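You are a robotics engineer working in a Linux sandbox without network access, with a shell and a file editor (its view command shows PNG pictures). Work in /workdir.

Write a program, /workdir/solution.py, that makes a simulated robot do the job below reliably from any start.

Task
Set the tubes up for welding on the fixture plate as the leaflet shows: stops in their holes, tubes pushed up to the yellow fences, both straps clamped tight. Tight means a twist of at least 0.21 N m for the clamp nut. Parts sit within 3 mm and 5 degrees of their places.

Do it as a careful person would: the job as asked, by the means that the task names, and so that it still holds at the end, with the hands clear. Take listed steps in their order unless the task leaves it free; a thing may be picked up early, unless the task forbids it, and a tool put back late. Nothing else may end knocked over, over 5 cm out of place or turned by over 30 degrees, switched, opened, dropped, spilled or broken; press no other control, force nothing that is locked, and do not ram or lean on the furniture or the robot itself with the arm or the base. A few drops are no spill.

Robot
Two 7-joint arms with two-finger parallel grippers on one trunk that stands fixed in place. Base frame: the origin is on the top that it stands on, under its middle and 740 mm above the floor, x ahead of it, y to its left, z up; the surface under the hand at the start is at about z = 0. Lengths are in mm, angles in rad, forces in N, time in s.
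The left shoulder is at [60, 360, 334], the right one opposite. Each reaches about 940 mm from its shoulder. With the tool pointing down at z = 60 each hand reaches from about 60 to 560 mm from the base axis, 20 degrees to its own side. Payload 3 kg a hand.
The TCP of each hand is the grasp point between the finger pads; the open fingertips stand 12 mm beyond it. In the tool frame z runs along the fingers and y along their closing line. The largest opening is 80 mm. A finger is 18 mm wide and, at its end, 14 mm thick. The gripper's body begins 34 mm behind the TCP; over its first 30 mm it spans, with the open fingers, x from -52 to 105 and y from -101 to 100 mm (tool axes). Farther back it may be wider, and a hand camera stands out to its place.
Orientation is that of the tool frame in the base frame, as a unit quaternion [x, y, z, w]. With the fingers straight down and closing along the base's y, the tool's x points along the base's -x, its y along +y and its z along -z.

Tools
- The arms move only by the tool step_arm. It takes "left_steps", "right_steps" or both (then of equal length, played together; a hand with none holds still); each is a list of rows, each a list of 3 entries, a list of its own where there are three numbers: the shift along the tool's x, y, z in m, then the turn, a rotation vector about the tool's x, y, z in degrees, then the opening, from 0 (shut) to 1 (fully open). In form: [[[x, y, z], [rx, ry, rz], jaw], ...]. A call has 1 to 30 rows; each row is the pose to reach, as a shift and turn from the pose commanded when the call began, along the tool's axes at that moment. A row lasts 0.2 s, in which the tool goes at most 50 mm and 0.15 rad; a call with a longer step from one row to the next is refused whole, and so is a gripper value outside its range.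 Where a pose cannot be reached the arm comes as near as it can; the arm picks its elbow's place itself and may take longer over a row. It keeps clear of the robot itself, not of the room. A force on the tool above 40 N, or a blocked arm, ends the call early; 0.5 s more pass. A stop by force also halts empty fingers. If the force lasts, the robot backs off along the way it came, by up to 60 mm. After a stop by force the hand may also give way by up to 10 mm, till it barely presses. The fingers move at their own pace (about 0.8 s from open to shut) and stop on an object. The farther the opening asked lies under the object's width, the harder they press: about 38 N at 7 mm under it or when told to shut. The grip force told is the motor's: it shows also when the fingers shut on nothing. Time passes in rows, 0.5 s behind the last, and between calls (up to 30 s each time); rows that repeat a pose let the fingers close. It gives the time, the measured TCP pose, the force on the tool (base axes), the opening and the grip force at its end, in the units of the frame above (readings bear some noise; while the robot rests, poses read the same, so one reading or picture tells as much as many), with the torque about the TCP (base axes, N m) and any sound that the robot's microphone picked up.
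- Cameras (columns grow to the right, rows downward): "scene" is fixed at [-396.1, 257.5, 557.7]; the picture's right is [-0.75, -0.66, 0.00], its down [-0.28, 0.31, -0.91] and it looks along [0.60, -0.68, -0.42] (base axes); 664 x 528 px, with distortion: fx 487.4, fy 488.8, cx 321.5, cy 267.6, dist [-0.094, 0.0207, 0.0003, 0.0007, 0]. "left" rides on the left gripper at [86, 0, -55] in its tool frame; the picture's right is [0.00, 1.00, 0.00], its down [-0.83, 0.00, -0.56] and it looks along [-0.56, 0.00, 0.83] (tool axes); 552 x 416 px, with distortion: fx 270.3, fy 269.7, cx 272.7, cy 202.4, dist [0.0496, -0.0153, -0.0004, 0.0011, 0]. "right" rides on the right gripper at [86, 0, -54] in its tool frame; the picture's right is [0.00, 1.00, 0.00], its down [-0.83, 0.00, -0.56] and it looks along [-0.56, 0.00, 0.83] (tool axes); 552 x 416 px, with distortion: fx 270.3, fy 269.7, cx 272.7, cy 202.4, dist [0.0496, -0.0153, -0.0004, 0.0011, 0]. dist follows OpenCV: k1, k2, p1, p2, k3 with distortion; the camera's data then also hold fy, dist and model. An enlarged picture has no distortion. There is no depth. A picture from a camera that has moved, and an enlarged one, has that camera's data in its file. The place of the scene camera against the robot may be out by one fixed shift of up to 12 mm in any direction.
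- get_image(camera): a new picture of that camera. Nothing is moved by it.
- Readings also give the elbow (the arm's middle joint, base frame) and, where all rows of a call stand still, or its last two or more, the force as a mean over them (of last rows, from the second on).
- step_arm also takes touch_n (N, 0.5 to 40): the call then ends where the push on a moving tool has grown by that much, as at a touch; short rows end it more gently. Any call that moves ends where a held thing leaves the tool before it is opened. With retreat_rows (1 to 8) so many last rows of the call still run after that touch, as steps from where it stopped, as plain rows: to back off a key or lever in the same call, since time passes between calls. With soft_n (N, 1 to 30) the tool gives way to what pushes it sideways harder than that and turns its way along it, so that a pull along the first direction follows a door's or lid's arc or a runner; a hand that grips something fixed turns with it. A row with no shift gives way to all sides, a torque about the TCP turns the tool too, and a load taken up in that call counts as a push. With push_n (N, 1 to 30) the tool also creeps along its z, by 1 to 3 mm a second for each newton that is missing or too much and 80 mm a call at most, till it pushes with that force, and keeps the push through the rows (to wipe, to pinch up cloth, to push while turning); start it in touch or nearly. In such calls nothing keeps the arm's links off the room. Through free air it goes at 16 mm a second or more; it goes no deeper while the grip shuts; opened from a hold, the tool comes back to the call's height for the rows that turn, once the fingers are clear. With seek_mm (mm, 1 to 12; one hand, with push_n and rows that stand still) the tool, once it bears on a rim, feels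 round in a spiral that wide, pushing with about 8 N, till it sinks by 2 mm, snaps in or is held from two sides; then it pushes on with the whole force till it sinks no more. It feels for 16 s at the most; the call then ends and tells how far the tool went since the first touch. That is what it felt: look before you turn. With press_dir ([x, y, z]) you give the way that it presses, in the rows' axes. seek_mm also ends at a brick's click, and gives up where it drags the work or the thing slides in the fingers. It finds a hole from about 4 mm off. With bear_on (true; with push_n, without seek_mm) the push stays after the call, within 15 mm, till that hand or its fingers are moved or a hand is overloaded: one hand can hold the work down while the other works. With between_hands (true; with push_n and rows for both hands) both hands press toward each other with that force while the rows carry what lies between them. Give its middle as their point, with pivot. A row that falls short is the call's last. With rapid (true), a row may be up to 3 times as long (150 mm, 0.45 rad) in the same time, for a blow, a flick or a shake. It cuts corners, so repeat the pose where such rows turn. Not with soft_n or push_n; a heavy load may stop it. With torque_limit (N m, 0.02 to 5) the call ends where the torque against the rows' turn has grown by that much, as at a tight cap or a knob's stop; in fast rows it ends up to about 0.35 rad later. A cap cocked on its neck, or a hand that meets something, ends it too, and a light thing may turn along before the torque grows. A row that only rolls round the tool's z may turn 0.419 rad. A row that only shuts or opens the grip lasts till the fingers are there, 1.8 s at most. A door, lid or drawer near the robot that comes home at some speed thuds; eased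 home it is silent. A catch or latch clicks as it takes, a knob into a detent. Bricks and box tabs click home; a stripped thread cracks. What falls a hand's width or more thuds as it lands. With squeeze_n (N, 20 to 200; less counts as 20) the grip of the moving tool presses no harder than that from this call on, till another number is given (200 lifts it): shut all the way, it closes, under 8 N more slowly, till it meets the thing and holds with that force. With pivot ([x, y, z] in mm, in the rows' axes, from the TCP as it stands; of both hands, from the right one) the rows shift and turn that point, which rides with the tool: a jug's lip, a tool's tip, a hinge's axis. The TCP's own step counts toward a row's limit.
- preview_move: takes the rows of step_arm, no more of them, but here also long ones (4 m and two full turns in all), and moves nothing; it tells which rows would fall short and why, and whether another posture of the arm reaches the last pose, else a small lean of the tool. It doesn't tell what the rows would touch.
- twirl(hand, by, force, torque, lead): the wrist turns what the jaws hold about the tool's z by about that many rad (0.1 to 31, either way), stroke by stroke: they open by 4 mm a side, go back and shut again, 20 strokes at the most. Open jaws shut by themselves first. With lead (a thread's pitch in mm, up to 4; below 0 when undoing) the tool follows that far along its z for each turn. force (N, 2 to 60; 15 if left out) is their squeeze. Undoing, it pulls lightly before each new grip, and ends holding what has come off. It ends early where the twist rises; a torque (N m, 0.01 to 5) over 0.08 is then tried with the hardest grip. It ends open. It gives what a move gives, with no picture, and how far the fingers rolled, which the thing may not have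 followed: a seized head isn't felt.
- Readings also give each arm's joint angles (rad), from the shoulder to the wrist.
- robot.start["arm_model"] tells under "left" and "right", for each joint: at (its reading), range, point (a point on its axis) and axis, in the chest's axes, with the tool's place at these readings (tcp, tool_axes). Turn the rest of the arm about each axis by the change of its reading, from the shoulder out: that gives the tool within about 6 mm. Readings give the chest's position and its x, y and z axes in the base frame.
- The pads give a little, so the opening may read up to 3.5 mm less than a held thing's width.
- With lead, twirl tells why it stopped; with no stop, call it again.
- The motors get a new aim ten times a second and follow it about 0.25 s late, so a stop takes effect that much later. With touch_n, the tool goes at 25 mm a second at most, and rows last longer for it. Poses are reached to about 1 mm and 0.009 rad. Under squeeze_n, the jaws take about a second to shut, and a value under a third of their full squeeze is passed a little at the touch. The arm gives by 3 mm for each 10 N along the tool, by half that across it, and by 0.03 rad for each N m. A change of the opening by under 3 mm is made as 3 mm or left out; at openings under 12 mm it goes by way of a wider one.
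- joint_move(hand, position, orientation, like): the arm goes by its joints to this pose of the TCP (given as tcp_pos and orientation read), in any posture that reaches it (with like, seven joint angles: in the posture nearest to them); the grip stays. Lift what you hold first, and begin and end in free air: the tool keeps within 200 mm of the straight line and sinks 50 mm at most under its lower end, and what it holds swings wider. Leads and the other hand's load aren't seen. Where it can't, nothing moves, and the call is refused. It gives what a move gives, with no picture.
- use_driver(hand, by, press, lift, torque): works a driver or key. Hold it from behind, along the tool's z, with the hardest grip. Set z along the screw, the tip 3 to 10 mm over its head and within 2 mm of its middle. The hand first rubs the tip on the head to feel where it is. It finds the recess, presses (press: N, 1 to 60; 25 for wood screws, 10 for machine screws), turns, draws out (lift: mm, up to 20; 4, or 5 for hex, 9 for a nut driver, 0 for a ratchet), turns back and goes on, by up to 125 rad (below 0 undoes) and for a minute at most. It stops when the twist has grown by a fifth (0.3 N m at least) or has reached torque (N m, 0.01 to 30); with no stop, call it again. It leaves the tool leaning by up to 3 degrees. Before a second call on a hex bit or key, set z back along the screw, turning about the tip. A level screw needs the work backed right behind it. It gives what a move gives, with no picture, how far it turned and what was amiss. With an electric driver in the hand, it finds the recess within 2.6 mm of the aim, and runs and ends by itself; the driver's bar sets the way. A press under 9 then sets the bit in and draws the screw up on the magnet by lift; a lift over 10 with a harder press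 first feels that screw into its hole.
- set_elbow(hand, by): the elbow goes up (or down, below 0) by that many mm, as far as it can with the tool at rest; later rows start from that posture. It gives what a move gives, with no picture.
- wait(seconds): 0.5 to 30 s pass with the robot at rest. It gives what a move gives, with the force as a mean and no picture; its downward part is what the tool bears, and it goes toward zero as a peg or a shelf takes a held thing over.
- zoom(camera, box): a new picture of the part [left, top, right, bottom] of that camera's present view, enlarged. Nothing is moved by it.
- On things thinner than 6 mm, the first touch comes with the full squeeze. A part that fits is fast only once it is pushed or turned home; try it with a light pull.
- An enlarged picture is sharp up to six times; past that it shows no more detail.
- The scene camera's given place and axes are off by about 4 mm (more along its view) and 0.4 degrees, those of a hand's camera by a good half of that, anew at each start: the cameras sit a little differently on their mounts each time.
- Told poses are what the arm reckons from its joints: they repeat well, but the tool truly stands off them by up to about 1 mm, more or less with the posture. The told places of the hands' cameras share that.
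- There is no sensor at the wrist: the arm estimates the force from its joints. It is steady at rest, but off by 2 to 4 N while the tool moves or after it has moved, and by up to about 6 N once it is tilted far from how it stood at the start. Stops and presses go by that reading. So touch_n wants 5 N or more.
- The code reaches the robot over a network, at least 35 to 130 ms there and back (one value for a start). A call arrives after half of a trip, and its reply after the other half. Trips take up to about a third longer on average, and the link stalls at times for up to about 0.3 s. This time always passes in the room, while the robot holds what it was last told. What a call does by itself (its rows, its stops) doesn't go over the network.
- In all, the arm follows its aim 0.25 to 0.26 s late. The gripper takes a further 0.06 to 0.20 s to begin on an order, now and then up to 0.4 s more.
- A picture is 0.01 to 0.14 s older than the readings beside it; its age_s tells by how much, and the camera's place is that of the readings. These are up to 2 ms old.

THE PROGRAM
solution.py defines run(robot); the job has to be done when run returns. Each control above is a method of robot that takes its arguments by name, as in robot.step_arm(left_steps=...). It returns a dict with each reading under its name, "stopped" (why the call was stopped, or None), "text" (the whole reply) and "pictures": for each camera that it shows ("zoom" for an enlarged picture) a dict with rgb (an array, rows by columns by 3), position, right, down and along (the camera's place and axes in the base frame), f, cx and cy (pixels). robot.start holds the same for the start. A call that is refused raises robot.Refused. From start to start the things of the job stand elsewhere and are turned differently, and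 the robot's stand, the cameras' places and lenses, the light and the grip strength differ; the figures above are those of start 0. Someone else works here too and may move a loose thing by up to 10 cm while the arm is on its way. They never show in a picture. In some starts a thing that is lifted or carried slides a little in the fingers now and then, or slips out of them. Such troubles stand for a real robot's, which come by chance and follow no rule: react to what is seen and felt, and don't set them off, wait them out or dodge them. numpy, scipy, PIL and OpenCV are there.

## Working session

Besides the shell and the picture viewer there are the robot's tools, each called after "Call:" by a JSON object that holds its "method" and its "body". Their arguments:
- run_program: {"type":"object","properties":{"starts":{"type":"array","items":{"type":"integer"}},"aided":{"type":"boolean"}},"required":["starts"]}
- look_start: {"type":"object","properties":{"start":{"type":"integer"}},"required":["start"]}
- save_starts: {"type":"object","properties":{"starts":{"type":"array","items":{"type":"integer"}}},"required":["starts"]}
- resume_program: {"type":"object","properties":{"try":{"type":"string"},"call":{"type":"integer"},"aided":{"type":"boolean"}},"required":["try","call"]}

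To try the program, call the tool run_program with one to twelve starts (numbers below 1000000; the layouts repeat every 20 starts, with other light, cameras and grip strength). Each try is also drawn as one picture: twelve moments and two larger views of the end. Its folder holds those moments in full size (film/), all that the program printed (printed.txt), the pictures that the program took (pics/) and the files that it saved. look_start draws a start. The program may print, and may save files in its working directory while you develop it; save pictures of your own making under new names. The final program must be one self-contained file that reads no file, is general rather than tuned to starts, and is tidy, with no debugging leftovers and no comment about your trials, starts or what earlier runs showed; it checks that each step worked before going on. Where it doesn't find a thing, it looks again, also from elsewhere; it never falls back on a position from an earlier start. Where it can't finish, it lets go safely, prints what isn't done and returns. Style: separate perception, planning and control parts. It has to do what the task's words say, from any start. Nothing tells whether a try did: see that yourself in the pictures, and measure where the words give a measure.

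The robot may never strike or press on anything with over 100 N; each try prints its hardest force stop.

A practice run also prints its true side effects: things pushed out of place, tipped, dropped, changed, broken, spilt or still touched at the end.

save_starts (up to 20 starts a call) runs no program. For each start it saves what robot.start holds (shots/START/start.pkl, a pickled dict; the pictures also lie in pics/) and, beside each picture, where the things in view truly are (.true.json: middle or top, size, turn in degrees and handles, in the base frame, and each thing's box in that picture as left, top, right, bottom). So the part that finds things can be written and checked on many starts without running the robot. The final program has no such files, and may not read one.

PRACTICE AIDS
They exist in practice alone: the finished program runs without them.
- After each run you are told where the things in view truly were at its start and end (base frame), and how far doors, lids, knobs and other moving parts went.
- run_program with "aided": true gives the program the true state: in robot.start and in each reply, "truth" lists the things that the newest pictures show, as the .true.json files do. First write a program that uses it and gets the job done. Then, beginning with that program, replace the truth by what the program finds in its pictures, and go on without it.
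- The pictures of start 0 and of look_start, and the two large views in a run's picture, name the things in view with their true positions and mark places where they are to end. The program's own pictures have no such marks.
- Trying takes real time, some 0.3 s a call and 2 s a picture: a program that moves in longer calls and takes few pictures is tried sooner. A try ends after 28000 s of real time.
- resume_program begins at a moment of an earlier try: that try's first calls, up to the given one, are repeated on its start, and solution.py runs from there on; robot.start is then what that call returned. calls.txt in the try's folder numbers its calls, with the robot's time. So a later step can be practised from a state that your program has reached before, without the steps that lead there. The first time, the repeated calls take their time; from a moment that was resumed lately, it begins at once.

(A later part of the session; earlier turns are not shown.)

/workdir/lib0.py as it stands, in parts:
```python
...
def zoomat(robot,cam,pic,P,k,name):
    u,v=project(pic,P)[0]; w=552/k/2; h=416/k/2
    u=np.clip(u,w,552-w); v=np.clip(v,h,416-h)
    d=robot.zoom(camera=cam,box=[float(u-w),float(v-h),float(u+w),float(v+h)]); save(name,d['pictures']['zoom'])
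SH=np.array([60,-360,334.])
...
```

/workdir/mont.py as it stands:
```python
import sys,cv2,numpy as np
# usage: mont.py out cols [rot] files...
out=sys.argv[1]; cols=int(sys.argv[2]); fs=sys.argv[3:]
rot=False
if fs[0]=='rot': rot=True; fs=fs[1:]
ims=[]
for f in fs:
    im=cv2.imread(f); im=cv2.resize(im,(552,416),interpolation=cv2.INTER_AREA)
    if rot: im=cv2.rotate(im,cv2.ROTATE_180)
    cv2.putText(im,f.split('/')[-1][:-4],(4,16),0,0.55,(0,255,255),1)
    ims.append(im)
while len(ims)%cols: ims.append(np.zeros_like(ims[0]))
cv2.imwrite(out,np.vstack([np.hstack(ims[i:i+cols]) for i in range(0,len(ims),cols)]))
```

```bash
cd /workdir; cut -c1-130 $(ls -d runs/* | tail -1)/printed.txt
```

```text
45 0 45 25 row 13 r 132 the arm would meet the robot's body 6.0 d 0.0 rad; no clear posture reaches the last pose from here)
45 0 45 70 row 19 r 114 the arm would meet the robot's body 4.0 d 0.0 rad; no clear posture reaches the last pose from here)
45 0 60 25 row 21 r 108 the arm would meet the robot's body 3.0 d 0.0 rad; no clear posture reaches the last pose from here)
45 0 60 70 row 19 r 114 the arm would meet the robot's body 5.0 d 0.0 rad; no clear posture reaches the last pose from here)
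45 0 75 25 row 22 r 105 the arm would meet the robot's body 5.0 d 0.0 rad; no clear posture reaches the last pose from here)
45 0 75 70 row 19 r 114 the arm would meet the robot's body 4.0 d 0.0 rad; no clear posture reaches the last pose from here)
45 0 90 25 row 20 r 111 the arm would meet the robot's body 5.0 d 0.0 rad; no clear posture reaches the last pose from here)
45 0 90 70 row 20 r 111 the arm would meet the robot's body 5.0 d 0.0 rad; no clear posture reaches the last pose from here)
45 40 60 25 row 16 r 123 the arm would meet the robot's body 3.0 d 0.0 rad; no clear posture reaches the last pose from here)
45 40 60 70 row 13 r 132 the arm would meet the robot's body 4.0 d 0.0 rad; no clear posture reaches the last pose from here)
45 -40 60 25 row 16 r 123 the arm would meet the robot's body 4.0 d 0.0 rad; no clear posture reaches the last pose from here)
45 -40 60 70 row 13 r 132 the arm would meet the robot's body 4.0 d 0.0 rad; no clear posture reaches the last pose from here)
0 0 45 25 row 13 r 132 the arm would meet the robot's body 3.0 d 0.0 rad; no clear posture reaches the last pose from here)
0 0 45 70 row 20 r 111 the arm would meet the robot's body 6.0 d 0.0 rad; no clear posture reaches the last pose from here)
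0 0 60 25 row 23 r 102 the arm would meet the robot's body 5.0 d 0.0 rad; no clear posture reaches the last pose from here)
0 0 60 70 row 20 r 111 the arm would meet the robot's body 5.0 d 0.0 rad; no clear posture reaches the last pose from here)
0 0 75 25 row 22 r 105 the arm would meet the robot's body 4.0 d 0.0 rad; no clear posture reaches the last pose from here)
0 0 75 70 row 20 r 111 the arm would meet the robot's body 5.0 d 0.0 rad; no clear posture reaches the last pose from here)
0 0 90 25 row 21 r 108 the arm would meet the robot's body 6.0 d 0.0 rad; no clear posture reaches the last pose from here)
0 0 90 70 row 21 r 108 the arm would meet the robot's body 6.0 d 0.0 rad; no clear posture reaches the last pose from here)
0 40 60 25 row 17 r 120 the arm would meet the robot's body 5.0 d 0.0 rad; no clear posture reaches the last pose from here)
0 40 60 70 row 14 r 129 the arm would meet the robot's body 5.0 d 0.0 rad; no clear posture reaches the last pose from here)
0 -40 60 25 row 17 r 120 the arm would meet the robot's body 3.0 d 0.0 rad; no clear posture reaches the last pose from here)
0 -40 60 70 row 14 r 129 the arm would meet the robot's body 3.0 d 0.0 rad; no clear posture reaches the last pose from here)
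-30 0 45 25 row 15 r 126 the arm would meet the robot's body 6.0 d 0.0 rad; no clear posture reaches the last pose from here)
-30 0 45 70 row 21 r 108 the arm would meet the robot's body 6.0 d 0.0 rad; no clear posture reaches the last pose from here)
-30 0 60 25 row 24 r 99 the arm would meet the robot's body 4.0 d 0.0 rad; no clear posture reaches the last pose from here)
-30 0 60 70 row 21 r 108 the arm would meet the robot's body 4.0 d 0.0 rad; no clear posture reaches the last pose from here)
-30 0 75 25 row 22 r 105 the arm would meet the robot's body 3.0 d 0.0 rad; no clear posture reaches the last pose from here)
-30 0 75 70 row 21 r 108 the arm would meet the robot's body 4.0 d 0.0 rad; no clear posture reaches the last pose from here)
-30 0 90 25 row 21 r 108 the arm would meet the robot's body 4.0 d 0.0 rad; no clear posture reaches the last pose from here)
-30 0 90 70 row 21 r 108 the arm would meet the robot's body 3.0 d 0.0 rad; no clear posture reaches the last pose from here)
-30 40 60 25 row 18 r 117 the arm would meet the robot's body 5.0 d 0.0 rad; no clear posture reaches the last pose from here)
-30 40 60 70 row 15 r 126 the arm would meet the robot's body 4.0 d 0.0 rad; no clear posture reaches the last pose from here)
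-30 -40 60 25 row 19 r 114 the arm would meet the robot's body 4.0 d 0.0 rad; no clear posture reaches the last pose from here)
-30 -40 60 70 row 16 r 123 the arm would meet the robot's body 4.0 d 0.0 rad; no clear posture reaches the last pose from here)
-60 0 45 25 row 16 r 123 the arm would meet the robot's body 5.0 d 0.0 rad; no clear posture reaches the last pose from here)
-60 0 45 70 row 22 r 105 the arm would meet the robot's body 4.0 d 0.0 rad; no clear posture reaches the last pose from here)
-60 0 60 25 row 25 r 96 the arm would meet the robot's body 4.0 d 0.0 rad; no clear posture reaches the last pose from here)
-60 0 60 70 row 22 r 105 the arm would meet the robot's body 4.0 d 0.0 rad; no clear posture reaches the last pose from here)
-60 0 75 25 row 24 r 99 the arm would meet the robot's body 3.0 d 0.0 rad; no clear posture reaches the last pose from here)
-60 0 75 70 row 23 r 102 the arm would meet the robot's body 6.0 d 0.0 rad; no clear posture reaches the last pose from here)
-60 0 90 25 row 23 r 102 the arm would meet the robot's body 4.0 d 0.0 rad; no clear posture reaches the last pose from here)
-60 0 90 70 row 23 r 102 the arm would meet the robot's body 4.0 d 0.0 rad; no clear posture reaches the last pose from here)
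-60 40 60 25 row 23 r 102 the arm would meet the robot's body 3.0 d 0.0 rad; no clear posture reaches the last pose from here)
-60 40 60 70 row 23 r 102 the arm would meet the robot's body 6.0 d 0.0 rad; no clear posture reaches the last pose from here)
-60 -40 60 25 row 21 r 108 the arm would meet the robot's body 5.0 d 0.0 rad; no clear posture reaches the last pose from here)
-60 -40 60 70 row 18 r 117 the arm would meet the robot's body 6.0 d 0.0 rad; no clear posture reaches the last pose from here)
-80 0 45 25 row 17 r 120 the arm would meet the robot's body 4.0 d 0.0 rad; no clear posture reaches the last pose from here)
-80 0 45 70 row 19 r 114 the arm would meet the robot's body 5.0 d 0.0 rad; no clear posture reaches the last pose from here)
-80 0 60 25 row 26 r 93 the arm would meet the robot's body 4.0 d 0.0 rad; no clear posture reaches the last pose from here)
-80 0 60 70 row 23 r 102 the arm would meet the robot's body 4.0 d 0.0 rad; no clear posture reaches the last pose from here)
-80 0 75 25 row 25 r 96 the arm would meet the robot's body 3.0 d 0.0 rad; no clear posture reaches the last pose from here)
-80 0 75 70 row 23 r 102 the arm would meet the robot's body 3.0 d 0.0 rad; no clear posture reaches the last pose from here)
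-80 0 90 25 row 24 r 99 the arm would meet the robot's body 3.0 d 0.0 rad; no clear posture reaches the last pose from here)
-80 0 90 70 row 24 r 99 the arm would meet the robot's body 4.0 d 0.0 rad; no clear posture reaches the last pose from here)
-80 40 60 25 row 25 r 96 the arm would meet the robot's body 5.0 d 0.0 rad; no clear posture reaches the last pose from here)
-80 40 60 70 row 24 r 99 the arm would meet the robot's body 6.0 d 0.0 rad; no clear posture reaches the last pose from here)
-80 -40 60 25 row 18 r 117 the arm would meet the robot's body 6.0 d 0.0 rad; no clear posture reaches the last pose from here)
-80 -40 60 70 row 17 r 120 the arm would meet the robot's body 3.0 d 0.0 rad; no clear posture reaches the last pose from here)
```

```bash
cd /workdir
mkdir -p src; cat > src/00_head.py <<'E'
"""Sets an end panel up for tack welding on the fixture plate, as the leaflet shows.

Parts: geometry, perception, planning, control and the job itself.
Lengths are in mm, angles in rad and forces in N unless a name says otherwise.
"""
import itertools
import re
from dataclasses import dataclass, field

import cv2
import numpy as np
from scipy.optimize import least_squares
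from scipy.spatial.transform import Rotation

E
cat > src/10_geometry.py <<'E'

# ======================================================================================
# Geometry
# ======================================================================================

UP = np.array([0.0, 0.0, 1.0])


class Trouble(Exception):
    """A step did not work out; the caller may try it another way."""


def unit(v):
    v = np.asarray(v, float)
    return v / np.linalg.norm(v, axis=-1, keepdims=True)


def turn_about(axis, angle):
    """Rotation matrices about coordinate axis 0, 1 or 2; angle may be an array."""
    angle = np.asarray(angle, float)
    i, j = (axis + 1) % 3, (axis + 2) % 3
    m = np.zeros(angle.shape + (3, 3))
    m[..., axis, axis] = 1.0
    m[..., i, i] = m[..., j, j] = np.cos(angle)
    m[..., j, i] = np.sin(angle)
    m[..., i, j] = -m[..., j, i]
    return m


def rot_y(angle):
    return turn_about(1, angle)


def rot_z(angle):
    return turn_about(2, angle)


def wrap(angle, period=2 * np.pi):
    return (angle + period / 2) % period - period / 2


class Pose:
    """A rigid placement: rotation matrix R and position p."""

    def __init__(self, p=(0.0, 0.0, 0.0), R=None):
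        self.p = np.array(p, float)
        self.R = np.eye(3) if R is None else np.array(R, float)

    def __matmul__(self, other):
        return Pose(self.p + self.R @ other.p, self.R @ other.R)

    def __call__(self, points):
        return np.asarray(points, float) @ self.R.T + self.p

    def inverse(self):
        return Pose(-self.R.T @ self.p, self.R.T)

    def shifted(self, shift):
        return Pose(self.p + shift, self.R)

    def nudged(self, twist):
        """Moved by a shift and a rotation vector, both along its own axes."""
        return self @ Pose(twist[:3], Rotation.from_rotvec(twist[3:]).as_matrix())

    def twist_to(self, other):
        step = self.inverse() @ other
        return np.r_[step.p, Rotation.from_matrix(step.R).as_rotvec()]

    @property
    def yaw(self):
        return float(np.arctan2(self.R[1, 0], self.R[0, 0]))


def tool_axes(yaw, pitch=0.0):
    """Fingers down. The hand camera faces along yaw; a positive pitch lifts its side."""
    return rot_z(yaw) @ np.diag([-1.0, 1.0, -1.0]) @ rot_y(pitch)


@dataclass(eq=False)
class Solid:
    """A box whose upright edges are rounded; fully rounded, it is a cylinder."""
    pose: Pose
    half: tuple
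    rounding: float = 0.0

    def distance(self, points):
        d = np.abs((points - self.pose.p) @ self.pose.R) - self.half
        a, b = d[..., 0] + self.rounding, d[..., 1] + self.rounding
        flat = (np.hypot(np.maximum(a, 0), np.maximum(b, 0))
                + np.minimum(np.maximum(a, b), 0) - self.rounding)
        return (np.hypot(np.maximum(flat, 0), np.maximum(d[..., 2], 0))
                + np.minimum(np.maximum(flat, d[..., 2]), 0))

    def bounds(self):
        reach = np.abs(self.pose.R) @ self.half
        return self.pose.p - reach, self.pose.p + reach


def block(x, y, z, frame=None):
    """The solid between the given limits along the axes of a frame."""
    limits = np.array([x, y, z], float)
    return Solid((frame or Pose()) @ Pose(limits.mean(1)), tuple(np.ptp(limits, axis=1) / 2))


def post(x, y, radius, z, frame=None):
    centre = Pose((x, y, (z[0] + z[1]) / 2))
    return Solid((frame or Pose()) @ centre, (radius, radius, (z[1] - z[0]) / 2), radius)


def box_surface(x, y, z, spacing):
    """Points on the faces of a box."""
    lines = [np.linspace(a, b, int(np.ceil(abs(b - a) / spacing)) + 1) for a, b in (x, y, z)]
    points = np.stack(np.meshgrid(*lines, indexing="ij"), -1).reshape(-1, 3)
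    on_face = (points == points.min(0)) | (points == points.max(0))
    return points[on_face.any(1)]


def beads(start, end, radius, count):
    """A row of balls as rows of x, y, z, radius."""
    return np.c_[np.linspace(start, end, count), np.full(count, radius)]


def as_balls(points, radius=0.0):
    return np.c_[points, np.full(len(points), radius)]

E
cat > src/40_arm_model.py <<'E'

# ======================================================================================
# Planning: the right arm's kinematics and shape
# ======================================================================================

SHOULDER = np.array([60.0, -360.0, 334.0])
UPPER_ARM = np.array([82.5, 0.0, 316.0])
FOREARM = np.array([-82.5, 0.0, 384.0])
WRIST_TO_TCP = np.array([-88.0, 0.0, 207.0])
JOINT_LOW = np.array([-2.862, -1.727, -2.862, 0.105, -2.862, -0.575, -3.647])
JOINT_HIGH = np.array([2.862, 1.727, 2.862, 3.036, 2.862, 3.124, 2.076])
ROLL_SAMPLES = np.arange(JOINT_LOW[6] + 0.06, JOINT_HIGH[6] - 0.05, 0.1)
FULL_OPENING = 80.0
FINGER_REACH = 12.0      # of the fingertips beyond the TCP
FINGER_THICKNESS = 14.0
FINGER_HALF_WIDTH = 9.0
SELF_MARGIN = 22.0       # that the controller keeps between the arm's own links

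CAMERA_CUBE = Pose((92.0, 0.0, -64.0), rot_y(-0.593))(
    box_surface((-12, 12), (-13, 13), (-12, 12), 12))
PALM_POINTS = np.vstack([
    box_surface((-20, 20), (-102, 102), (-42, -34), 8),
    box_surface((-25, 25), (-102, 102), (-72, -56), 17),
    box_surface((-31, 31), (-104, 102), (-115, -90), 26),
    box_surface((-52, -30), (-20, 20), (-85, -48), 11),
    box_surface((-38, 38), (-100, -45), (-150, -115), 38),
    CAMERA_CUBE, np.linspace((30, 0, -92), (80, 0, -68), 5)])
WRIST_BALLS = beads((0, 0, -150), (0, 0, -255), 46, 4)
FOREARM_BALLS = np.vstack([
    beads((0, 50, 0), (0, -5, 0), 50, 2), beads((0, 95, 0), (0, 85, -120), 42, 3),
    beads((0, 60, -170), (0, 0, -260), 50, 3)])
ELBOW_BALLS = beads((0, -60, 0), (0, 60, 0), 62, 3)
COARSE_HAND_BALLS = np.vstack([
    beads((0, -86, -54), (0, 86, -54), 27, 7), beads((0, -80, -95), (0, 80, -95), 36, 5),
    [(92, 0, -64, 20), (55, 0, -82, 12), (-41, 0, -66, 24), (0, -70, -132, 40)]])
ROBOT_FOOT = post(62, -352, 102, (-50, 160))
ROBOT_SOLIDS = [ROBOT_FOOT, block((-130, 50), (-475, -245), (-50, 110)),
                post(0, 0, 60, (-50, 1500)), block((-65, 65), (-125, 125), (-50, 125)),
                post(60, 360, 150, (-50, 900))]


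def finger_points(opening):
    """Points on both fingers; they flare out behind the pads."""
    inner = opening / 2
    finger = np.vstack([
        box_surface((-9, 9), (inner, inner + FINGER_THICKNESS), (-6, FINGER_REACH), 5),
        box_surface((-10, 10), (inner + 14, inner + 20), (-14, -13), 7),
        box_surface((-11, 11), (inner + 15, inner + 26), (-32, -22), 8)])
    return np.vstack([finger, finger * (1, -1, 1)])


def hand_balls(opening, fine):
    """The hand's shape in the tool frame, closely or roughly."""
    if fine:
        return as_balls(np.vstack([finger_points(opening), PALM_POINTS]))
    y = opening / 2
    fingers = [(0, s * (y + dy), z, 13) for s in (1, -1) for dy, z in ((7, 2), (17, -22))]
    return np.vstack([fingers, COARSE_HAND_BALLS])


class Postures:
    """Forward kinematics of a stack of joint vectors."""

    def __init__(self, joints):
        q = self.q = np.atleast_2d(joints)
        self.R1 = rot_z(q[:, 0])
        self.R2 = self.R1 @ rot_y(q[:, 1])
        self.R3 = self.R2 @ rot_z(q[:, 2])
        r4 = self.R3 @ rot_y(q[:, 3])
        self.R5 = r4 @ rot_z(q[:, 4])
        r6 = self.R5 @ rot_y(q[:, 5])
        self.R = r6 @ rot_z(q[:, 6])
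        self.elbow = SHOULDER + self.R3 @ UPPER_ARM
        self.wrist = self.elbow + r4 @ FOREARM
        self.p = self.wrist + r6 @ WRIST_TO_TCP

    def tool(self, index=0):
        return Pose(self.p[index], self.R[index])

    def on_tool(self, balls):
        return carried(balls, self.p, self.R)

    def link_balls(self):
        return np.concatenate([self.on_tool(WRIST_BALLS),
                               carried(FOREARM_BALLS, self.wrist, self.R5),
                               carried(ELBOW_BALLS, self.elbow, self.R3)], 1)

    def joint_room(self):
        return np.minimum(self.q - JOINT_LOW, JOINT_HIGH - self.q).min(1)

    def self_room(self, balls):
        """How far the balls stay outside the controller's margin round the shoulder."""
        hub, n = 72 * self.R1[:, :, 1], len(self.q)
        neck = np.tile(SHOULDER - 134 * UP, (n, 1))
        upper = SHOULDER + 150 * self.R2[:, :, 2]
        links = [(neck - 100 * UP, neck), (neck, SHOULDER - hub), (SHOULDER - hub, SHOULDER + hub),
                 (SHOULDER + hub, upper), (upper, SHOULDER + 220 * self.R2[:, :, 2])]
        room = np.full(n, np.inf)
        for a, b in links:
            along, offset = (b - a)[:, None], balls[..., :3] - a[:, None]
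            t = np.clip((offset * along).sum(-1) / (along * along).sum(-1), 0, 1)
            gap = np.linalg.norm(offset - t[..., None] * along, axis=-1) - balls[..., 3]
            room = np.minimum(room, gap.min(1))
        return room - 58 - SELF_MARGIN


def carried(balls, positions, rotations):
    """Balls given in a moving frame, placed at each of a stack of poses."""
    out = np.empty((len(positions), len(balls), 4))
    out[..., :3] = balls[:, :3] @ rotations.transpose(0, 2, 1) + positions[:, None]
    out[..., 3] = balls[:, 3]
    return out


def inverse_kinematics(tool, rolls=ROLL_SAMPLES):
    """All joint vectors that reach a tool pose, for each given angle of the last joint."""
    r6 = tool.R @ rot_z(-rolls)
    wrist = tool.p - r6 @ WRIST_TO_TCP - SHOULDER
    upper, fore = np.linalg.norm(UPPER_ARM), np.linalg.norm(FOREARM)
    bend = ((wrist ** 2).sum(1) - upper ** 2 - fore ** 2) / (2 * upper * fore)
    straight = np.arctan2(UPPER_ARM[0], UPPER_ARM[2]) - np.arctan2(FOREARM[0], FOREARM[2])
    q4 = np.arccos(np.clip(bend, -1, 1)) + straight
    in_link4 = rot_y(-q4) @ UPPER_ARM + FOREARM
    in_link6 = np.einsum("nji,nj->ni", r6, wrist)
    lean = in_link4[:, 2] / np.hypot(in_link6[:, 0], in_link6[:, 2])
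    possible = (np.abs(bend) < 1) & (np.abs(lean) < 1)
    found = []
    for fold in (1, -1):
        q6 = np.arctan2(-in_link6[:, 0], in_link6[:, 2]) + fold * np.arccos(np.clip(lean, -1, 1))
        q6 = wrap(q6 - 1.3) + 1.3
        in_link5 = np.einsum("nij,nj->ni", rot_y(q6), in_link6) * np.sign(in_link4[:, :1])
        q5 = -np.arctan2(in_link5[:, 1], in_link5[:, 0])
        r3 = r6 @ rot_y(-q6) @ rot_z(-q5) @ rot_y(-q4)
        for s in (1, -1):
            q = np.c_[np.arctan2(s * r3[:, 1, 2], s * r3[:, 0, 2]),
                      s * np.arccos(np.clip(r3[:, 2, 2], -1, 1)),
                      np.arctan2(s * r3[:, 2, 1], -s * r3[:, 2, 0]), q4, q5, q6, rolls]
            found.append(q[possible & (q > JOINT_LOW).all(1) & (q < JOINT_HIGH).all(1)])
    return np.vstack(found)

E
cat > src/45_paths.py <<'E'

# ======================================================================================
# Planning: clearances, postures and paths
# ======================================================================================

FAR = 80.0               # clearances beyond this do not matter
JOINT_WEIGHT = np.array([1.0, 1.0, 0.8, 1.0, 0.6, 0.6, 0.4])
NO_LOAD = np.zeros((0, 4))


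def clearance(balls, solids):
    """For each stack of balls, its least distance to the solids."""
    points, radius = balls[..., :3], balls[..., 3]
    low = (points - radius[..., None]).min(1) - FAR
    high = (points + radius[..., None]).max(1) + FAR
    room = np.full(len(balls), FAR)
    for solid in solids:
        lower, upper = solid.bounds()
        near = ((high > lower) & (low < upper)).all(1)
        if near.any():
            gap = (solid.distance(points[near]) - radius[near]).min(1)
            room[near] = np.minimum(room[near], gap)
    return room


def hand_clearance(tools, opening, solids):
    """Least distance of the hand from the solids, at each tool pose."""
    balls = carried(hand_balls(opening, True), np.array([t.p for t in tools]),
                    np.array([t.R for t in tools]))
    return clearance(balls, solids)


def posture_room(joints, solids):
    """A measure in mm of how freely the arm stands: joint limits, itself and the room."""
    arm = Postures(joints)
    links = arm.link_balls()
    moving = np.concatenate([links[:, :-len(ELBOW_BALLS)], arm.on_tool(COARSE_HAND_BALLS)], 1)
    return np.minimum.reduce([250 * (arm.joint_room() - 0.03), arm.self_room(moving),
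                              clearance(links, solids) - 12])


def joint_distance(a, b):
    return np.linalg.norm((a - b) * JOINT_WEIGHT, axis=-1)


def postures_along(tools, solids):
    """Postures at the first pose from which the arm can pass smoothly through the rest.

    Returns them with the least room that is left on the way.
    """
    joints, room = None, None
    for tool in reversed(tools):
        here = inverse_kinematics(tool)
        if not len(here):
            return here, np.zeros(0)
        free = posture_room(here, solids)
        if joints is not None:
            follows = np.abs(here[:, None] - joints[None]).max(-1) < 0.5
            free = np.minimum(free, np.where(follows, room[None], -1.0).max(1))
        joints, room = here[free > 0], free[free > 0]
        if not len(joints):
            break
    return joints, room


class PathFinder:
    """Finds joint-space paths through free air for the arm and what it holds."""

    def __init__(self, solids, opening, load=NO_LOAD):
        self.solids = solids
        self.shape = np.vstack([hand_balls(opening, False), load])
        self.rng = np.random.default_rng(0)

    def room(self, arm):
        hand, links = arm.on_tool(self.shape), arm.link_balls()
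        everything = np.concatenate([hand, links], 1)
        own = np.minimum(arm.self_room(everything[:, :-len(ELBOW_BALLS)]),
                         clearance(everything, ROBOT_SOLIDS))
        return clearance(everything, [s for s in self.solids if s not in ROBOT_SOLIDS]), own

    def is_clear(self, a, b, ends):
        """Whether a leg keeps its distance; near the path's ends it may be as close as they are."""
        count = int(np.abs(b - a).max() / 0.04) + 2
        arm = Postures(np.linspace(a, b, count))
        if arm.R[:, 2, 2].max() > -0.2 or arm.p[:, 2].max() > 560:
            return False
        room, own = self.room(arm)
        wanted, wanted_own = np.full(count, 30.0), np.full(count, 3.0)
        for joints, end_room, end_own in ends:
            away = joint_distance(arm.q, joints)
            wanted = np.minimum(wanted, end_room - 3 + 30 * away)
            wanted_own = np.minimum(wanted_own, end_own - 1 + 10 * away)
        return bool((room >= wanted).all() and (own >= wanted_own).all())

    def via_points(self, start, goal, count, spread):
        """Postures round the direct way, with the tool lifted and drawn away from the foot."""
        found = []
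        for _ in range(count):
            t = self.rng.choice([0.0, 1.0, *self.rng.uniform(0, 1, 3)])
            joints = start + t * (goal - start) + self.rng.normal(0, 0.2 * spread, 7)
            tool = Postures(joints).tool()
            outward = unit((tool.p - SHOULDER) * (1, 1, 0))
            tool.p += outward * self.rng.uniform(-60, 110) * spread
            tool.p[2] = max(tool.p[2], 90) + self.rng.uniform(0, 130) * spread
            options = inverse_kinematics(tool, joints[6] + np.linspace(-0.6, 0.6, 7))
            if len(options):
                found.append(options[joint_distance(options, joints).argmin()])
        if not found:
            return []
        room, own = self.room(Postures(np.array(found)))
        return [q for q, a, b in zip(found, room, own) if a > 25 and b > 3]

    def find(self, start, goal):
        """The shortest clear chain of legs over a growing set of via points, or None."""
        ends = [(q, *(v[0] for v in self.room(Postures(q)))) for q in (start, goal)]
        nodes, checked = [start, goal], {}
        for count, spread in ((0, 0), (30, 0.6), (60, 1.0), (120, 1.5), (200, 2.0)):
            nodes += self.via_points(start, goal, count, spread)
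            stack = np.array(nodes)
            cost = joint_distance(stack[:, None], stack[None]) + 0.25
            for (i, j), clear in checked.items():
                if not clear:
                    cost[i, j] = cost[j, i] = 0
            for _ in range(150):
                _, before = dijkstra(cost, indices=0, return_predecessors=True)
                if before[1] < 0:
                    break
                chain = [1]
                while chain[0] != 0:
                    chain.insert(0, before[chain[0]])
                for i, j in zip(chain, chain[1:]):
                    if (i, j) not in checked:
                        checked[i, j] = self.is_clear(nodes[i], nodes[j], ends)
                    if not checked[i, j]:
                        cost[i, j] = cost[j, i] = 0
                        break
                else:
                    return [q for i, j in zip(chain, chain[1:])
                            for q in split_leg(nodes[i], nodes[j])]
        return None


def split_leg(a, b):
    """Way points of a leg, so close that the tool strays little from the lines between them."""
    p = Postures(np.linspace(a, b, 9)).p
    line = unit(p[-1] - p[0] + 1e-6)
    stray = np.linalg.norm(np.cross(p - p[0], line), axis=1).max()
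    if stray < 130 and p[:, 2].min() > min(p[0, 2], p[-1, 2]) - 30:
        return [b]
    return split_leg(a, (a + b) / 2) + split_leg((a + b) / 2, b)

E
sed -i 's/^from scipy.optimize import least_squares/from scipy.optimize import least_squares\nfrom scipy.sparse.csgraph import dijkstra/' src/00_head.py
cat > src/60_control.py <<'E'

# ======================================================================================
# Control
# ======================================================================================

ROW_TURN = 0.13
MAX_ROWS = 30


class Arm:
    """One arm: keeps its latest readings and turns wanted poses into calls."""

    def __init__(self, robot, side):
        self.robot, self.side = robot, side
        self.read(robot.start)
        self.commanded = self.pose
        self.jaw = min(self.opening / FULL_OPENING, 1.0)

    def read(self, reply):
        name = self.side + "_"
        self.reply = reply
        self.pose = Pose(reply[name + "tcp_pos"],
                         Rotation.from_quat(reply[name + "orientation"]).as_matrix())
        self.joints = np.array(reply[name + "joint angles"], float)
        self.opening = float(reply[name + "gripper_width"])
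        self.force = np.array(reply.get(name + "mean force", reply[name + "contact_force"]), float)
        self.torque = np.array(reply[name + "torque"], float)

    def rows(self, targets, step):
        """Rows that lead from the commanded pose through the targets in straight lines."""
        rows, last = [], self.commanded
        for target in targets:
            twist = last.twist_to(target)
            count = int(max(np.linalg.norm(twist[:3]) / step,
                            np.linalg.norm(twist[3:]) / ROW_TURN)) + 1
            rows += [last.nudged(twist * (k + 1) / count) for k in range(count)]
            last = target
        return rows

    def encode(self, poses):
        twists = [self.commanded.twist_to(pose) for pose in poses]
        return {self.side + "_steps": [[(t[:3] / 1000).tolist(), np.degrees(t[3:]).tolist(),
                                        self.jaw] for t in twists]}

    def play(self, poses, **options):
        """Runs the rows; False if they were stopped or fell short."""
        for first in range(0, len(poses), MAX_ROWS):
            part = poses[first:first + MAX_ROWS]
            self.read(self.robot.step_arm(**self.encode(part), **options))
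            if self.reply["stopped"] or "out of reach" in self.reply["text"]:
                self.commanded = self.pose
                return False
            self.commanded = self.pose if "push_n" in options else part[-1]
        return True

    def move(self, *targets, step=20.0, rest=0, **options):
        """Moves in straight lines, by at most step mm a row, and rests for some rows."""
        rows = self.rows(targets, step)
        return self.play(rows + rows[-1:] * rest, **options)

    def reaches(self, *targets):
        """Asks the controller whether it could move through the targets."""
        rows = self.rows(targets, 12.0)
        rows = [rows[int(k)] for k in np.linspace(0, len(rows) - 1, min(len(rows), MAX_ROWS))]
        return "fall short" not in self.robot.preview_move(**self.encode(rows))["text"]

    def set_opening(self, opening, **options):
        self.jaw = float(np.clip(opening / FULL_OPENING, 0, 1))
        self.play([self.commanded] * 2, **options)

    def swing_to(self, joints):
        """Goes to a posture by its joints; False if that is refused or stopped."""
        tool = Postures(joints).tool()
        try:
            self.read(self.robot.joint_move(
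                hand=self.side, position=tool.p.tolist(),
                orientation=Rotation.from_matrix(tool.R).as_quat().tolist(), like=joints.tolist()))
        except self.robot.Refused:
            return False
        self.commanded = self.pose if self.reply["stopped"] else tool
        return not self.reply["stopped"]

E
cat > build.sh <<'E'
#!/bin/bash
# usage: build.sh [extra files appended]
cd /workdir; cat src/*.py "$@" > solution.py; cat src/*.py > core.py; python3 -m py_compile solution.py
E
chmod +x build.sh; ./build.sh; python3 - <<'E'
import sys,time; sys.path.insert(0,'/workdir')
from core import *
np.set_printoptions(precision=2,suppress=True,linewidth=150)
solids=ROBOT_SOLIDS+[block((-500,1500),(-2000,2000),(-100,0)),block((180,425),(-650,-300),(0,70))]
t=time.time()
for cam,yaw,pitch in [((330,-380,480),0,34),((480,-380,450),0,34),((330,-50,450),0,34),((450,-620,420),-20,34),((150,-680,420),-90,34),((150,-680,420),0,34),((100,-600,420),-90,34),((330,-380,480),-90,20),((200,-100,420),60,34)]:
    R=tool_axes(np.radians(yaw),np.radians(pitch)); T=Pose(np.array(cam)-R@[86,0,-55],R)
    q,r=postures_along([T],solids); print(cam,yaw,len(q),(q[r.argmax()],r.max()) if len(q) else '')
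print(time.time()-t)
a=np.array([-1.52,-0.323,-0.031,2.553,-0.012,0.909,-1.541])
q,r=postures_along([Pose((270,-368,100),tool_axes(np.pi/2)),Pose((270,-368,70),tool_axes(np.pi/2)),Pose((270,-368,42),tool_axes(np.pi/2))],solids[:-1]); print(q,r)
t=time.time(); p=PathFinder(solids,40).find(a,q[r.argmax()]); print(np.array(p),time.time()-t)
E
```

```text
(330, -380, 480) 0 54 (array([ 2.35,  0.47, -2.5 ,  2.28,  0.12,  1.83, -0.29]), np.float64(68.0))
(480, -380, 450) 0 48 (array([ 1.07,  1.39, -1.92,  1.73,  0.82,  2.28, -0.99]), np.float64(68.0))
(330, -50, 450) 0 32 (array([ 2.37,  0.22, -1.83,  2.03,  0.48,  1.72,  0.41]), np.float64(68.0))
(450, -620, 420) -20 37 (array([ 0.52,  1.3 , -1.77,  1.62,  0.79,  2.13, -0.99]), np.float64(68.0))
(150, -680, 420) -90 34 (array([ 0.  ,  1.35, -1.93,  2.11,  0.78,  2.22, -0.79]), np.float64(68.0))
(150, -680, 420) 0 39 (array([ 0.76,  1.37, -1.96,  2.5 ,  0.56,  1.5 , -1.79]), np.float64(68.0))
(100, -600, 420) -90 37 (array([ 0.17,  1.33, -2.03,  2.39,  0.62,  2.11, -0.89]), np.float64(68.0))
(330, -380, 480) -90 34 (array([-0.52, -0.8 ,  0.01,  2.59,  0.31,  1.53,  1.01]), np.float64(68.0))
(200, -100, 420) 60 26 (array([-0.88,  0.57,  2.07,  2.31, -0.29,  1.73,  0.41]), np.float64(68.0))
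0.028975725173950195
[] []Traceback (most recent call last):
  File "<stdin>", line 12, in <module>
ValueError: attempt to get argmax of an empty sequence
```

```bash
cd /workdir; python3 - <<'E'
import sys,time; sys.path.insert(0,'/workdir')
from core import *
np.set_printoptions(precision=2,suppress=True,linewidth=150)
solids=ROBOT_SOLIDS+[block((-500,1500),(-2000,2000),(-100,0))]
for z in (100,70,42):
  for yaw in (90,-90):
    q=inverse_kinematics(Pose((270,-368,z),tool_axes(np.radians(yaw))),np.arange(-3.64,2.07,0.05)); r=posture_room(q,solids); print(z,yaw); print(np.c_[q,r][r>0][:30:2])
E
```

```text
100 90
[[-1.41  0.35  1.65  2.89  2.21 -0.44 -3.59  6.75]
 [-1.41  0.41  1.66  2.91  2.12 -0.49 -3.49 14.25]
 [ 1.32  0.31 -1.62  2.88 -2.29 -0.42  0.46  1.61]
 [ 1.31  0.27 -1.59  2.86 -2.37 -0.39  0.56  1.71]
 [ 1.28  0.23 -1.55  2.84 -2.46 -0.37  0.66  1.84]
 [ 1.26  0.2  -1.5   2.83 -2.54 -0.36  0.76  2.05]
 [ 1.22  0.17 -1.43  2.81 -2.62 -0.35  0.86  2.35]
 [ 1.16  0.15 -1.36  2.8  -2.7  -0.34  0.96  2.81]
 [ 1.09  0.12 -1.26  2.79 -2.78 -0.33  1.06  3.53]
 [-1.13  0.11  1.21  2.79  2.81 -0.33  1.96  4.79]
 [ 1.73 -0.35 -1.5   2.89  2.21 -0.44 -3.59  1.84]
 [ 1.73 -0.41 -1.48  2.91  2.12 -0.49 -3.49  1.8 ]
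 [-1.82 -0.31  1.52  2.88 -2.29 -0.42  0.46  5.04]
 [-1.83 -0.27  1.55  2.86 -2.37 -0.39  0.56 14.25]
 [-1.86 -0.23  1.59  2.84 -2.46 -0.37  0.66 14.25]]
100 -90
[[-1.12  0.11  1.2   2.79  2.82 -0.33 -1.19  3.16]
 [-1.2   0.13  1.31  2.79  2.74 -0.34 -1.09  9.77]
 [-1.27  0.16  1.39  2.81  2.66 -0.34 -0.99  7.93]
 [-1.31  0.19  1.46  2.82  2.58 -0.35 -0.89  6.73]
 [-1.35  0.22  1.52  2.83  2.5  -0.37 -0.79  5.92]
 [-1.37  0.25  1.57  2.85  2.42 -0.38 -0.69  5.36]
 [-1.39  0.29  1.61  2.87  2.34 -0.4  -0.59  4.99]
 [-1.4   0.33  1.64  2.88  2.25 -0.43 -0.49  4.74]
 [-1.41  0.38  1.66  2.9   2.16 -0.47 -0.39  4.59]
 [-1.42  0.45  1.67  2.93  2.06 -0.52 -0.29  4.54]
 [-1.82 -0.29  1.53  2.87 -2.33 -0.41 -2.64  4.29]
 [-1.84 -0.25  1.57  2.85 -2.41 -0.38 -2.54  4.6 ]
 [-1.87 -0.22  1.61  2.83 -2.49 -0.37 -2.44  5.05]
 [-1.9  -0.19  1.67  2.82 -2.57 -0.36 -2.34  5.73]
 [-1.95 -0.16  1.74  2.81 -2.65 -0.35 -2.24  6.76]]
70 90
[[-0.9   0.23  1.15  2.88  2.23 -0.27 -3.59  6.75]
 [-0.97  0.25  1.23  2.9   2.15 -0.28 -3.49 14.25]
 [-1.03  0.28  1.3   2.92  2.06 -0.3  -3.39 14.25]
 [-1.09  0.32  1.37  2.94  1.96 -0.34 -3.29 14.25]
 [-1.15  0.38  1.42  2.97  1.85 -0.39 -3.19  9.98]
 [-1.22  0.52  1.46  2.99  1.72 -0.53 -3.09  3.88]
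 [ 0.73  0.21 -1.03  2.85 -2.35 -0.25  0.51 12.09]
 [ 0.66  0.2  -0.94  2.83 -2.43 -0.25  0.61 14.25]
 [ 0.59  0.19 -0.84  2.82 -2.51 -0.24  0.71 14.25]
 [ 0.52  0.18 -0.75  2.8  -2.59 -0.24  0.81 14.25]
 [ 0.44  0.18 -0.65  2.79 -2.67 -0.23  0.91 14.25]
 [ 0.37  0.17 -0.55  2.78 -2.74 -0.23  1.01 14.25]
 [ 0.29  0.17 -0.44  2.77 -2.82 -0.23  1.11  2.81]
 [-0.41  0.17  0.5   2.78  2.78 -0.23  2.01  9.  ]
 [ 2.2  -0.24 -1.95  2.89  2.19 -0.27 -3.54 14.25]]
70 -90
[[ 0.77  0.22 -1.08  2.86 -2.3  -0.26 -2.69  4.18]
 [ 0.7   0.21 -0.99  2.84 -2.38 -0.25 -2.59 11.92]
 [ 0.63  0.19 -0.9   2.83 -2.46 -0.24 -2.49 13.14]
 [ 0.56  0.19 -0.8   2.81 -2.54 -0.24 -2.39 14.25]
 [ 0.49  0.18 -0.71  2.8  -2.62 -0.24 -2.29 14.25]
 [ 0.41  0.17 -0.61  2.79 -2.7  -0.23 -2.19 14.25]
 [ 0.34  0.17 -0.5   2.78 -2.78 -0.23 -2.09 14.  ]
 [-0.36  0.17  0.44  2.77  2.82 -0.23 -1.19  2.08]
 [-0.44  0.17  0.54  2.78  2.75 -0.23 -1.09 14.25]
 [-0.52  0.18  0.64  2.79  2.67 -0.23 -0.99 14.25]
 [-0.59  0.18  0.74  2.8   2.59 -0.24 -0.89 14.25]
 [-0.67  0.19  0.84  2.82  2.51 -0.24 -0.79 14.25]
 [-0.74  0.2   0.93  2.83  2.43 -0.25 -0.69 14.25]
 [-0.81  0.21  1.03  2.85  2.35 -0.25 -0.59 14.25]
 [-0.88  0.22  1.11  2.87  2.27 -0.26 -0.49 14.25]]
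42 90
[[-0.14  0.23  0.4   2.85  2.27 -0.12 -3.59  6.75]
 [-0.13  0.22  0.41  2.87  2.19 -0.11 -3.49 14.25]
 [-0.11  0.21  0.41  2.9   2.11 -0.1  -3.39 14.25]
 [-0.07  0.2   0.39  2.92  2.03 -0.09 -3.29 14.25]
 [-0.    0.19  0.34  2.94  1.95 -0.07 -3.19 14.25]
 [ 0.15  0.17  0.21  2.96  1.88 -0.04 -3.09 10.44]
 [ 0.48  0.16 -0.09  2.99  1.81  0.01 -2.99  4.41]
 [-0.25  0.17 -0.19  2.97 -1.87 -0.03 -0.14  1.15]
 [-0.09  0.18 -0.33  2.94 -1.94 -0.06 -0.04  3.2 ]
 [-0.01  0.2  -0.39  2.92 -2.02 -0.08  0.06  8.02]
 [ 0.03  0.21 -0.41  2.9  -2.1  -0.1   0.16 14.25]
 [ 0.05  0.22 -0.41  2.88 -2.18 -0.11  0.26 14.25]
 [ 0.06  0.23 -0.4   2.86 -2.26 -0.11  0.36 14.25]
 [ 0.06  0.24 -0.38  2.84 -2.33 -0.12  0.46 14.25]
 [ 0.06  0.24 -0.36  2.82 -2.41 -0.13  0.56 14.25]]
42 -90
[[-0.27  0.17 -0.17  2.97 -1.86 -0.03 -3.29  0.87]
 [-0.1   0.18 -0.32  2.95 -1.94 -0.06 -3.19  3.  ]
 [-0.01  0.2  -0.39  2.92 -2.01 -0.08 -3.09  7.47]
 [ 0.03  0.21 -0.41  2.9  -2.09 -0.1  -2.99 14.25]
 [ 0.05  0.22 -0.41  2.88 -2.17 -0.11 -2.89 14.25]
 [ 0.06  0.23 -0.4   2.86 -2.25 -0.11 -2.79 14.25]
 [ 0.06  0.24 -0.38  2.84 -2.33 -0.12 -2.69 14.25]
 [ 0.06  0.24 -0.36  2.82 -2.41 -0.13 -2.59 14.25]
 [ 0.06  0.25 -0.33  2.81 -2.48 -0.13 -2.49 14.25]
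 [ 0.05  0.25 -0.3   2.79 -2.56 -0.13 -2.39 14.25]
 [ 0.04  0.25 -0.26  2.78 -2.63 -0.13 -2.29 14.25]
 [ 0.03  0.26 -0.23  2.77 -2.71 -0.14 -2.19 14.25]
 [ 0.02  0.26 -0.19  2.76 -2.78 -0.14 -2.09 12.11]
 [-0.09  0.26  0.17  2.75  2.83 -0.14 -1.19  0.48]
 [-0.1   0.26  0.2   2.76  2.76 -0.14 -1.09 14.25]]
```

```bash
cd /workdir; python3 - <<'E'
import re
s=open('src/40_arm_model.py').read()
s=s.replace("beads((0, -86, -54), (0, 86, -54), 27, 7), beads((0, -80, -95), (0, 80, -95), 36, 5),","beads((0, -84, -54), (0, 84, -54), 25, 8), beads((0, -74, -95), (0, 74, -95), 35, 5),")
open('src/40_arm_model.py','w').write(s)
s=open('src/45_paths.py').read()
s=s.replace("""            follows = np.abs(here[:, None] - joints[None]).max(-1) < 0.5
""","""            follows = (np.abs(here[:, None] - joints[None]) < SMOOTH_STEP).all(-1)
""")
s=s.replace("NO_LOAD =","SMOOTH_STEP = np.array([0.8, 0.3, 0.8, 0.3, 0.5, 0.4, 0.35])\nNO_LOAD =")
s=s.replace('''def postures_along(''','''def awkwardness(joints):
    """Grows as the elbow leaves its place above the shoulder and as the base turns back."""
    elbow = Postures(joints).elbow - SHOULDER
    return 0.01 * (327 - elbow[:, 2]) + np.maximum(np.abs(joints[:, [0, 2]]) - 1.5, 0).sum(1)


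def postures_along(''')
open('src/45_paths.py','w').write(s)
E
mkdir -p exp; cat > exp/common.py <<'E'

import pickle, time
np.set_printoptions(precision=2,suppress=True,linewidth=170)
def keep(name,pic,arm,reply=None):
    pic=dict(pic); pic['tool_p']=arm.pose.p; pic['tool_R']=arm.pose.R; pic['q']=arm.joints; pic['opening']=arm.opening
    if reply is not None: pic['truth']=reply.get('truth')
    pickle.dump(pic,open(name+'.pkl','wb')); cv2.imwrite(name+'.png',pic['rgb'][:,:,::-1])
def goto(A,tools,solids,load=NO_LOAD,fold=None):
    q,r=postures_along(tools,solids)
    if fold is not None:
        m=(np.abs(q[:,4])>1.7)==fold; q,r=q[m],r[m]
    if not len(q): print('no posture',tools[0].p); return False
    cost=joint_distance(q,A.joints)*0.5+2*awkwardness(q)-np.minimum(r,40)/12
    g=q[cost.argmin()]
    path=PathFinder(solids,A.opening,load).find(A.joints,g)
    if path is None: print('no path',g); return False
    for w in path:
        if not A.swing_to(w): print('swing failed',w,A.reply['stopped']); return False
    if np.abs(A.joints-g).max()>0.15: print('posture differs',g,A.joints)
    return True
def campose(cam,yaw,pitch):
    R=tool_axes(np.radians(yaw),np.radians(pitch)); return Pose(np.array(cam,float)-R@[86,0,-55],R)
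def park(robot):
    L=Arm(robot,'left'); L.move(L.pose.shifted([0,0,420-L.pose.p[2]]),Pose((380,420,420),L.pose.R),step=45); return L
def snap(robot,A,name):
    d=robot.get_image(camera='right'); keep(name,d['pictures']['right'],A,d); return d
def basic_solids(wall):
    return ROBOT_SOLIDS+[block((-500,1500),(-2000,2000),(-100,0)),block((-500,1500),(wall-500,wall),(0,2000)),block((760,1500),(-2000,2000),(0,2000))]
def truth_of(d,name): return [t for t in d['truth'] if t['name']==name]
E
cat > exp/survey.py <<'E'
def run(robot):
    A=Arm(robot,'right'); park(robot)
    wall=min(A.pose.p[1]-110,-680)
    solids=basic_solids(wall)+[block((-300,900),(-2000,2000),(0,270))]
    i=0
    for cam,yaw,pitch in [((300,-400,480),0,30),((470,-400,450),0,34),((350,-50,450),0,34),((300,-480,450),-90,10)]:
        if goto(A,[campose(cam,yaw,pitch)],solids): d=snap(robot,A,'s%d'%i); print(i,A.joints)
        i+=1
    ys=[t['centre'][1] for t in truth_of(d,'stop block')]
    wall=ys[0]-130 if ys else wall
    solids=basic_solids(wall)+[block((-300,900),(-2000,2000),(0,270))]
    for cam,yaw,pitch in [((450,wall+190,420),0,34),((130,wall+190,420),0,34),((100,wall+220,420),180,30)]:
        if goto(A,[campose(cam,yaw,pitch)],solids): d=snap(robot,A,'s%d'%i); print(i,A.joints)
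        i+=1
E
./build.sh exp/common.py exp/survey.py
```

```text
(no output)
```

Call:
{"method": "run_program", "body": {"starts": [4,16], "aided": true}}

```text
start 4: the program ran to its end; ended at 24 s after 16 calls; force stops 0; side effects: none; picture: runs/010_start4/film.png
truly, at the start (base frame, mm): long tube middle [341.0, -199.0, 13.0], turned -5.0 degrees; long tube middle [365.0, -260.0, 13.0], turned 0.0 degrees; short tube middle [297.0, -352.0, 13.0], turned 8.0 degrees; short tube middle [484.0, -421.0, 13.0], turned -94.0 degrees; short tube middle [478.0, -823.0, 13.0], turned 9.0 degrees; round stop middle [165.0, -470.0, 17.0], turned 124.0 degrees; round stop middle [442.0, -677.0, 17.0], turned -75.0 degrees; round stop middle [583.0, -907.0, 17.0], turned 21.0 degrees; round stop middle [100.0, -530.0, 17.0], turned 119.0 degrees; round stop middle [96.0, -789.0, 17.0], turned -29.0 degrees; round stop middle [418.0, -982.0, 17.0], turned 156.0 degrees; clamp strap middle [266.0, -755.0, 6.0], turned -90.0 degrees; clamp strap middle [93.0, -656.0, 6.0], turned 12.0 degrees; clamp nut middle [448.0, -323.0, 6.0], turned -10.0 degrees; clamp nut middle [490.0, -581.0, 6.0], turned 43.0 degrees; rubber glide middle [486.0, -34.0, 6.0], turned -90.0 degrees
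truly, at the end (base frame, mm): long tube middle [341.0, -199.0, 13.0], turned -5.0 degrees; long tube middle [365.0, -260.0, 13.0], turned 0.0 degrees; short tube middle [297.0, -352.0, 13.0], turned 8.0 degrees; short tube middle [484.0, -421.0, 13.0], turned -94.0 degrees; short tube middle [478.0, -823.0, 13.0], turned 9.0 degrees; round stop middle [165.0, -470.0, 17.0], turned 124.0 degrees; round stop middle [442.0, -677.0, 17.0], turned -75.0 degrees; round stop middle [583.0, -907.0, 17.0], turned 21.0 degrees; round stop middle [100.0, -530.0, 17.0], turned 119.0 degrees; round stop middle [96.0, -789.0, 17.0], turned -29.0 degrees; round stop middle [418.0, -982.0, 17.0], turned 156.0 degrees; clamp strap middle [266.0, -755.0, 6.0], turned -90.0 degrees; clamp strap middle [93.0, -656.0, 6.0], turned 12.0 degrees; clamp nut middle [448.0, -323.0, 6.0], turned -10.0 degrees; clamp nut middle [490.0, -581.0, 6.0], turned 43.0 degrees; stop block middle [260.0, -865.0, 9.0], turned -90.0 degrees
0 [-0.33 -0.5   0.19  2.37 -0.    1.78 -0.18]
posture differs [ 0.27  0.08 -0.35  1.87 -0.02  1.78 -0.09] [ 0.09  0.08 -0.16  1.87 -0.03  1.79 -0.08]
1 [ 0.09  0.08 -0.16  1.87 -0.03  1.79 -0.08]
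2 [-0.85 -0.02  1.44  1.99  0.34  1.66  0.54]
3 [-0.87 -0.72  0.09  2.57  0.18  1.42  0.73]
4 [-0.66  0.33  0.12  1.62 -0.33  1.72 -0.49]
5 [-0.85 -0.4  -0.14  2.5  -0.54  1.43 -0.78]
6 [-1.43 -0.75 -0.41  2.75  0.26  1.2   1.31]

start 16: the program ran to its end; ended at 20 s after 13 calls; force stops 0; side effects: none; picture: runs/010_start16/film.png
truly, at the start (base frame, mm): long tube middle [300.0, 104.0, 13.0], turned 3.0 degrees; long tube middle [347.0, 46.0, 13.0], turned 1.0 degrees; short tube middle [115.0, -78.0, 13.0], turned -17.0 degrees; short tube middle [466.0, -88.0, 13.0], turned 97.0 degrees; short tube middle [453.0, -613.0, 13.0], turned 180.0 degrees; round stop middle [466.0, -360.0, 17.0], turned -94.0 degrees; round stop middle [338.0, -457.0, 17.0], turned -57.0 degrees; round stop middle [399.0, -658.0, 17.0], turned -145.0 degrees; round stop middle [179.0, -527.0, 17.0], turned 76.0 degrees; clamp strap middle [419.0, -511.0, 6.0], turned -93.0 degrees; clamp strap middle [414.0, -569.0, 6.0], turned -89.0 degrees; clamp nut middle [496.0, -422.0, 6.0], turned -22.0 degrees; clamp nut middle [473.0, -272.0, 6.0], turned -20.0 degrees; welding leaflet middle [644.0, -237.0, 133.0], turned -91.0 degrees; stop block middle [260.0, -565.0, 9.0], turned -90.0 degrees; rubber glide middle [486.0, 194.0, 6.0], turned -90.0 degrees
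truly, at the end (base frame, mm): long tube middle [300.0, 104.0, 13.0], turned 3.0 degrees; long tube middle [347.0, 46.0, 13.0], turned 1.0 degrees; short tube middle [115.0, -78.0, 13.0], turned -17.0 degrees; short tube middle [466.0, -88.0, 13.0], turned 97.0 degrees; short tube middle [453.0, -613.0, 13.0], turned 180.0 degrees; round stop middle [466.0, -360.0, 17.0], turned -94.0 degrees; round stop middle [338.0, -457.0, 17.0], turned -57.0 degrees; round stop middle [96.0, -629.0, 17.0], turned 150.0 degrees; round stop middle [60.0, -579.0, 17.0], turned -48.0 degrees; round stop middle [399.0, -658.0, 17.0], turned -145.0 degrees; round stop middle [179.0, -527.0, 17.0], turned 76.0 degrees; clamp strap middle [419.0, -511.0, 6.0], turned -93.0 degrees; clamp strap middle [414.0, -569.0, 6.0], turned -89.0 degrees; clamp nut middle [496.0, -422.0, 6.0], turned -22.0 degrees; clamp nut middle [473.0, -272.0, 6.0], turned -20.0 degrees; stop block middle [260.0, -565.0, 9.0], turned -90.0 degrees
0 [-0.33 -0.5   0.19  2.37  0.    1.77 -0.18]
1 [ 0.15  0.08 -0.23  1.87 -0.02  1.78 -0.08]
posture differs [-0.93 -0.05  1.52  1.99  0.36  1.67  0.51] [-0.78 -0.02  1.38  1.99  0.34  1.66  0.53]
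2 [-0.78 -0.02  1.38  1.99  0.34  1.66  0.53]
3 [-0.87 -0.72  0.09  2.58  0.18  1.41  0.72]
4 [-0.73  0.1   0.5   1.94 -0.18  1.7  -0.2 ]
5 [-0.49 -0.9  -0.05  2.82 -0.33  1.75 -0.48]
no posture [  53.02 -475.    329.37]
```

```bash
cd /workdir; R=($(ls -d runs/* | tail -2)); python3 mont.py v/t.png 4 rot ${R[0]}/s?.png ${R[1]}/s?.png
```

```text
(no output)
```

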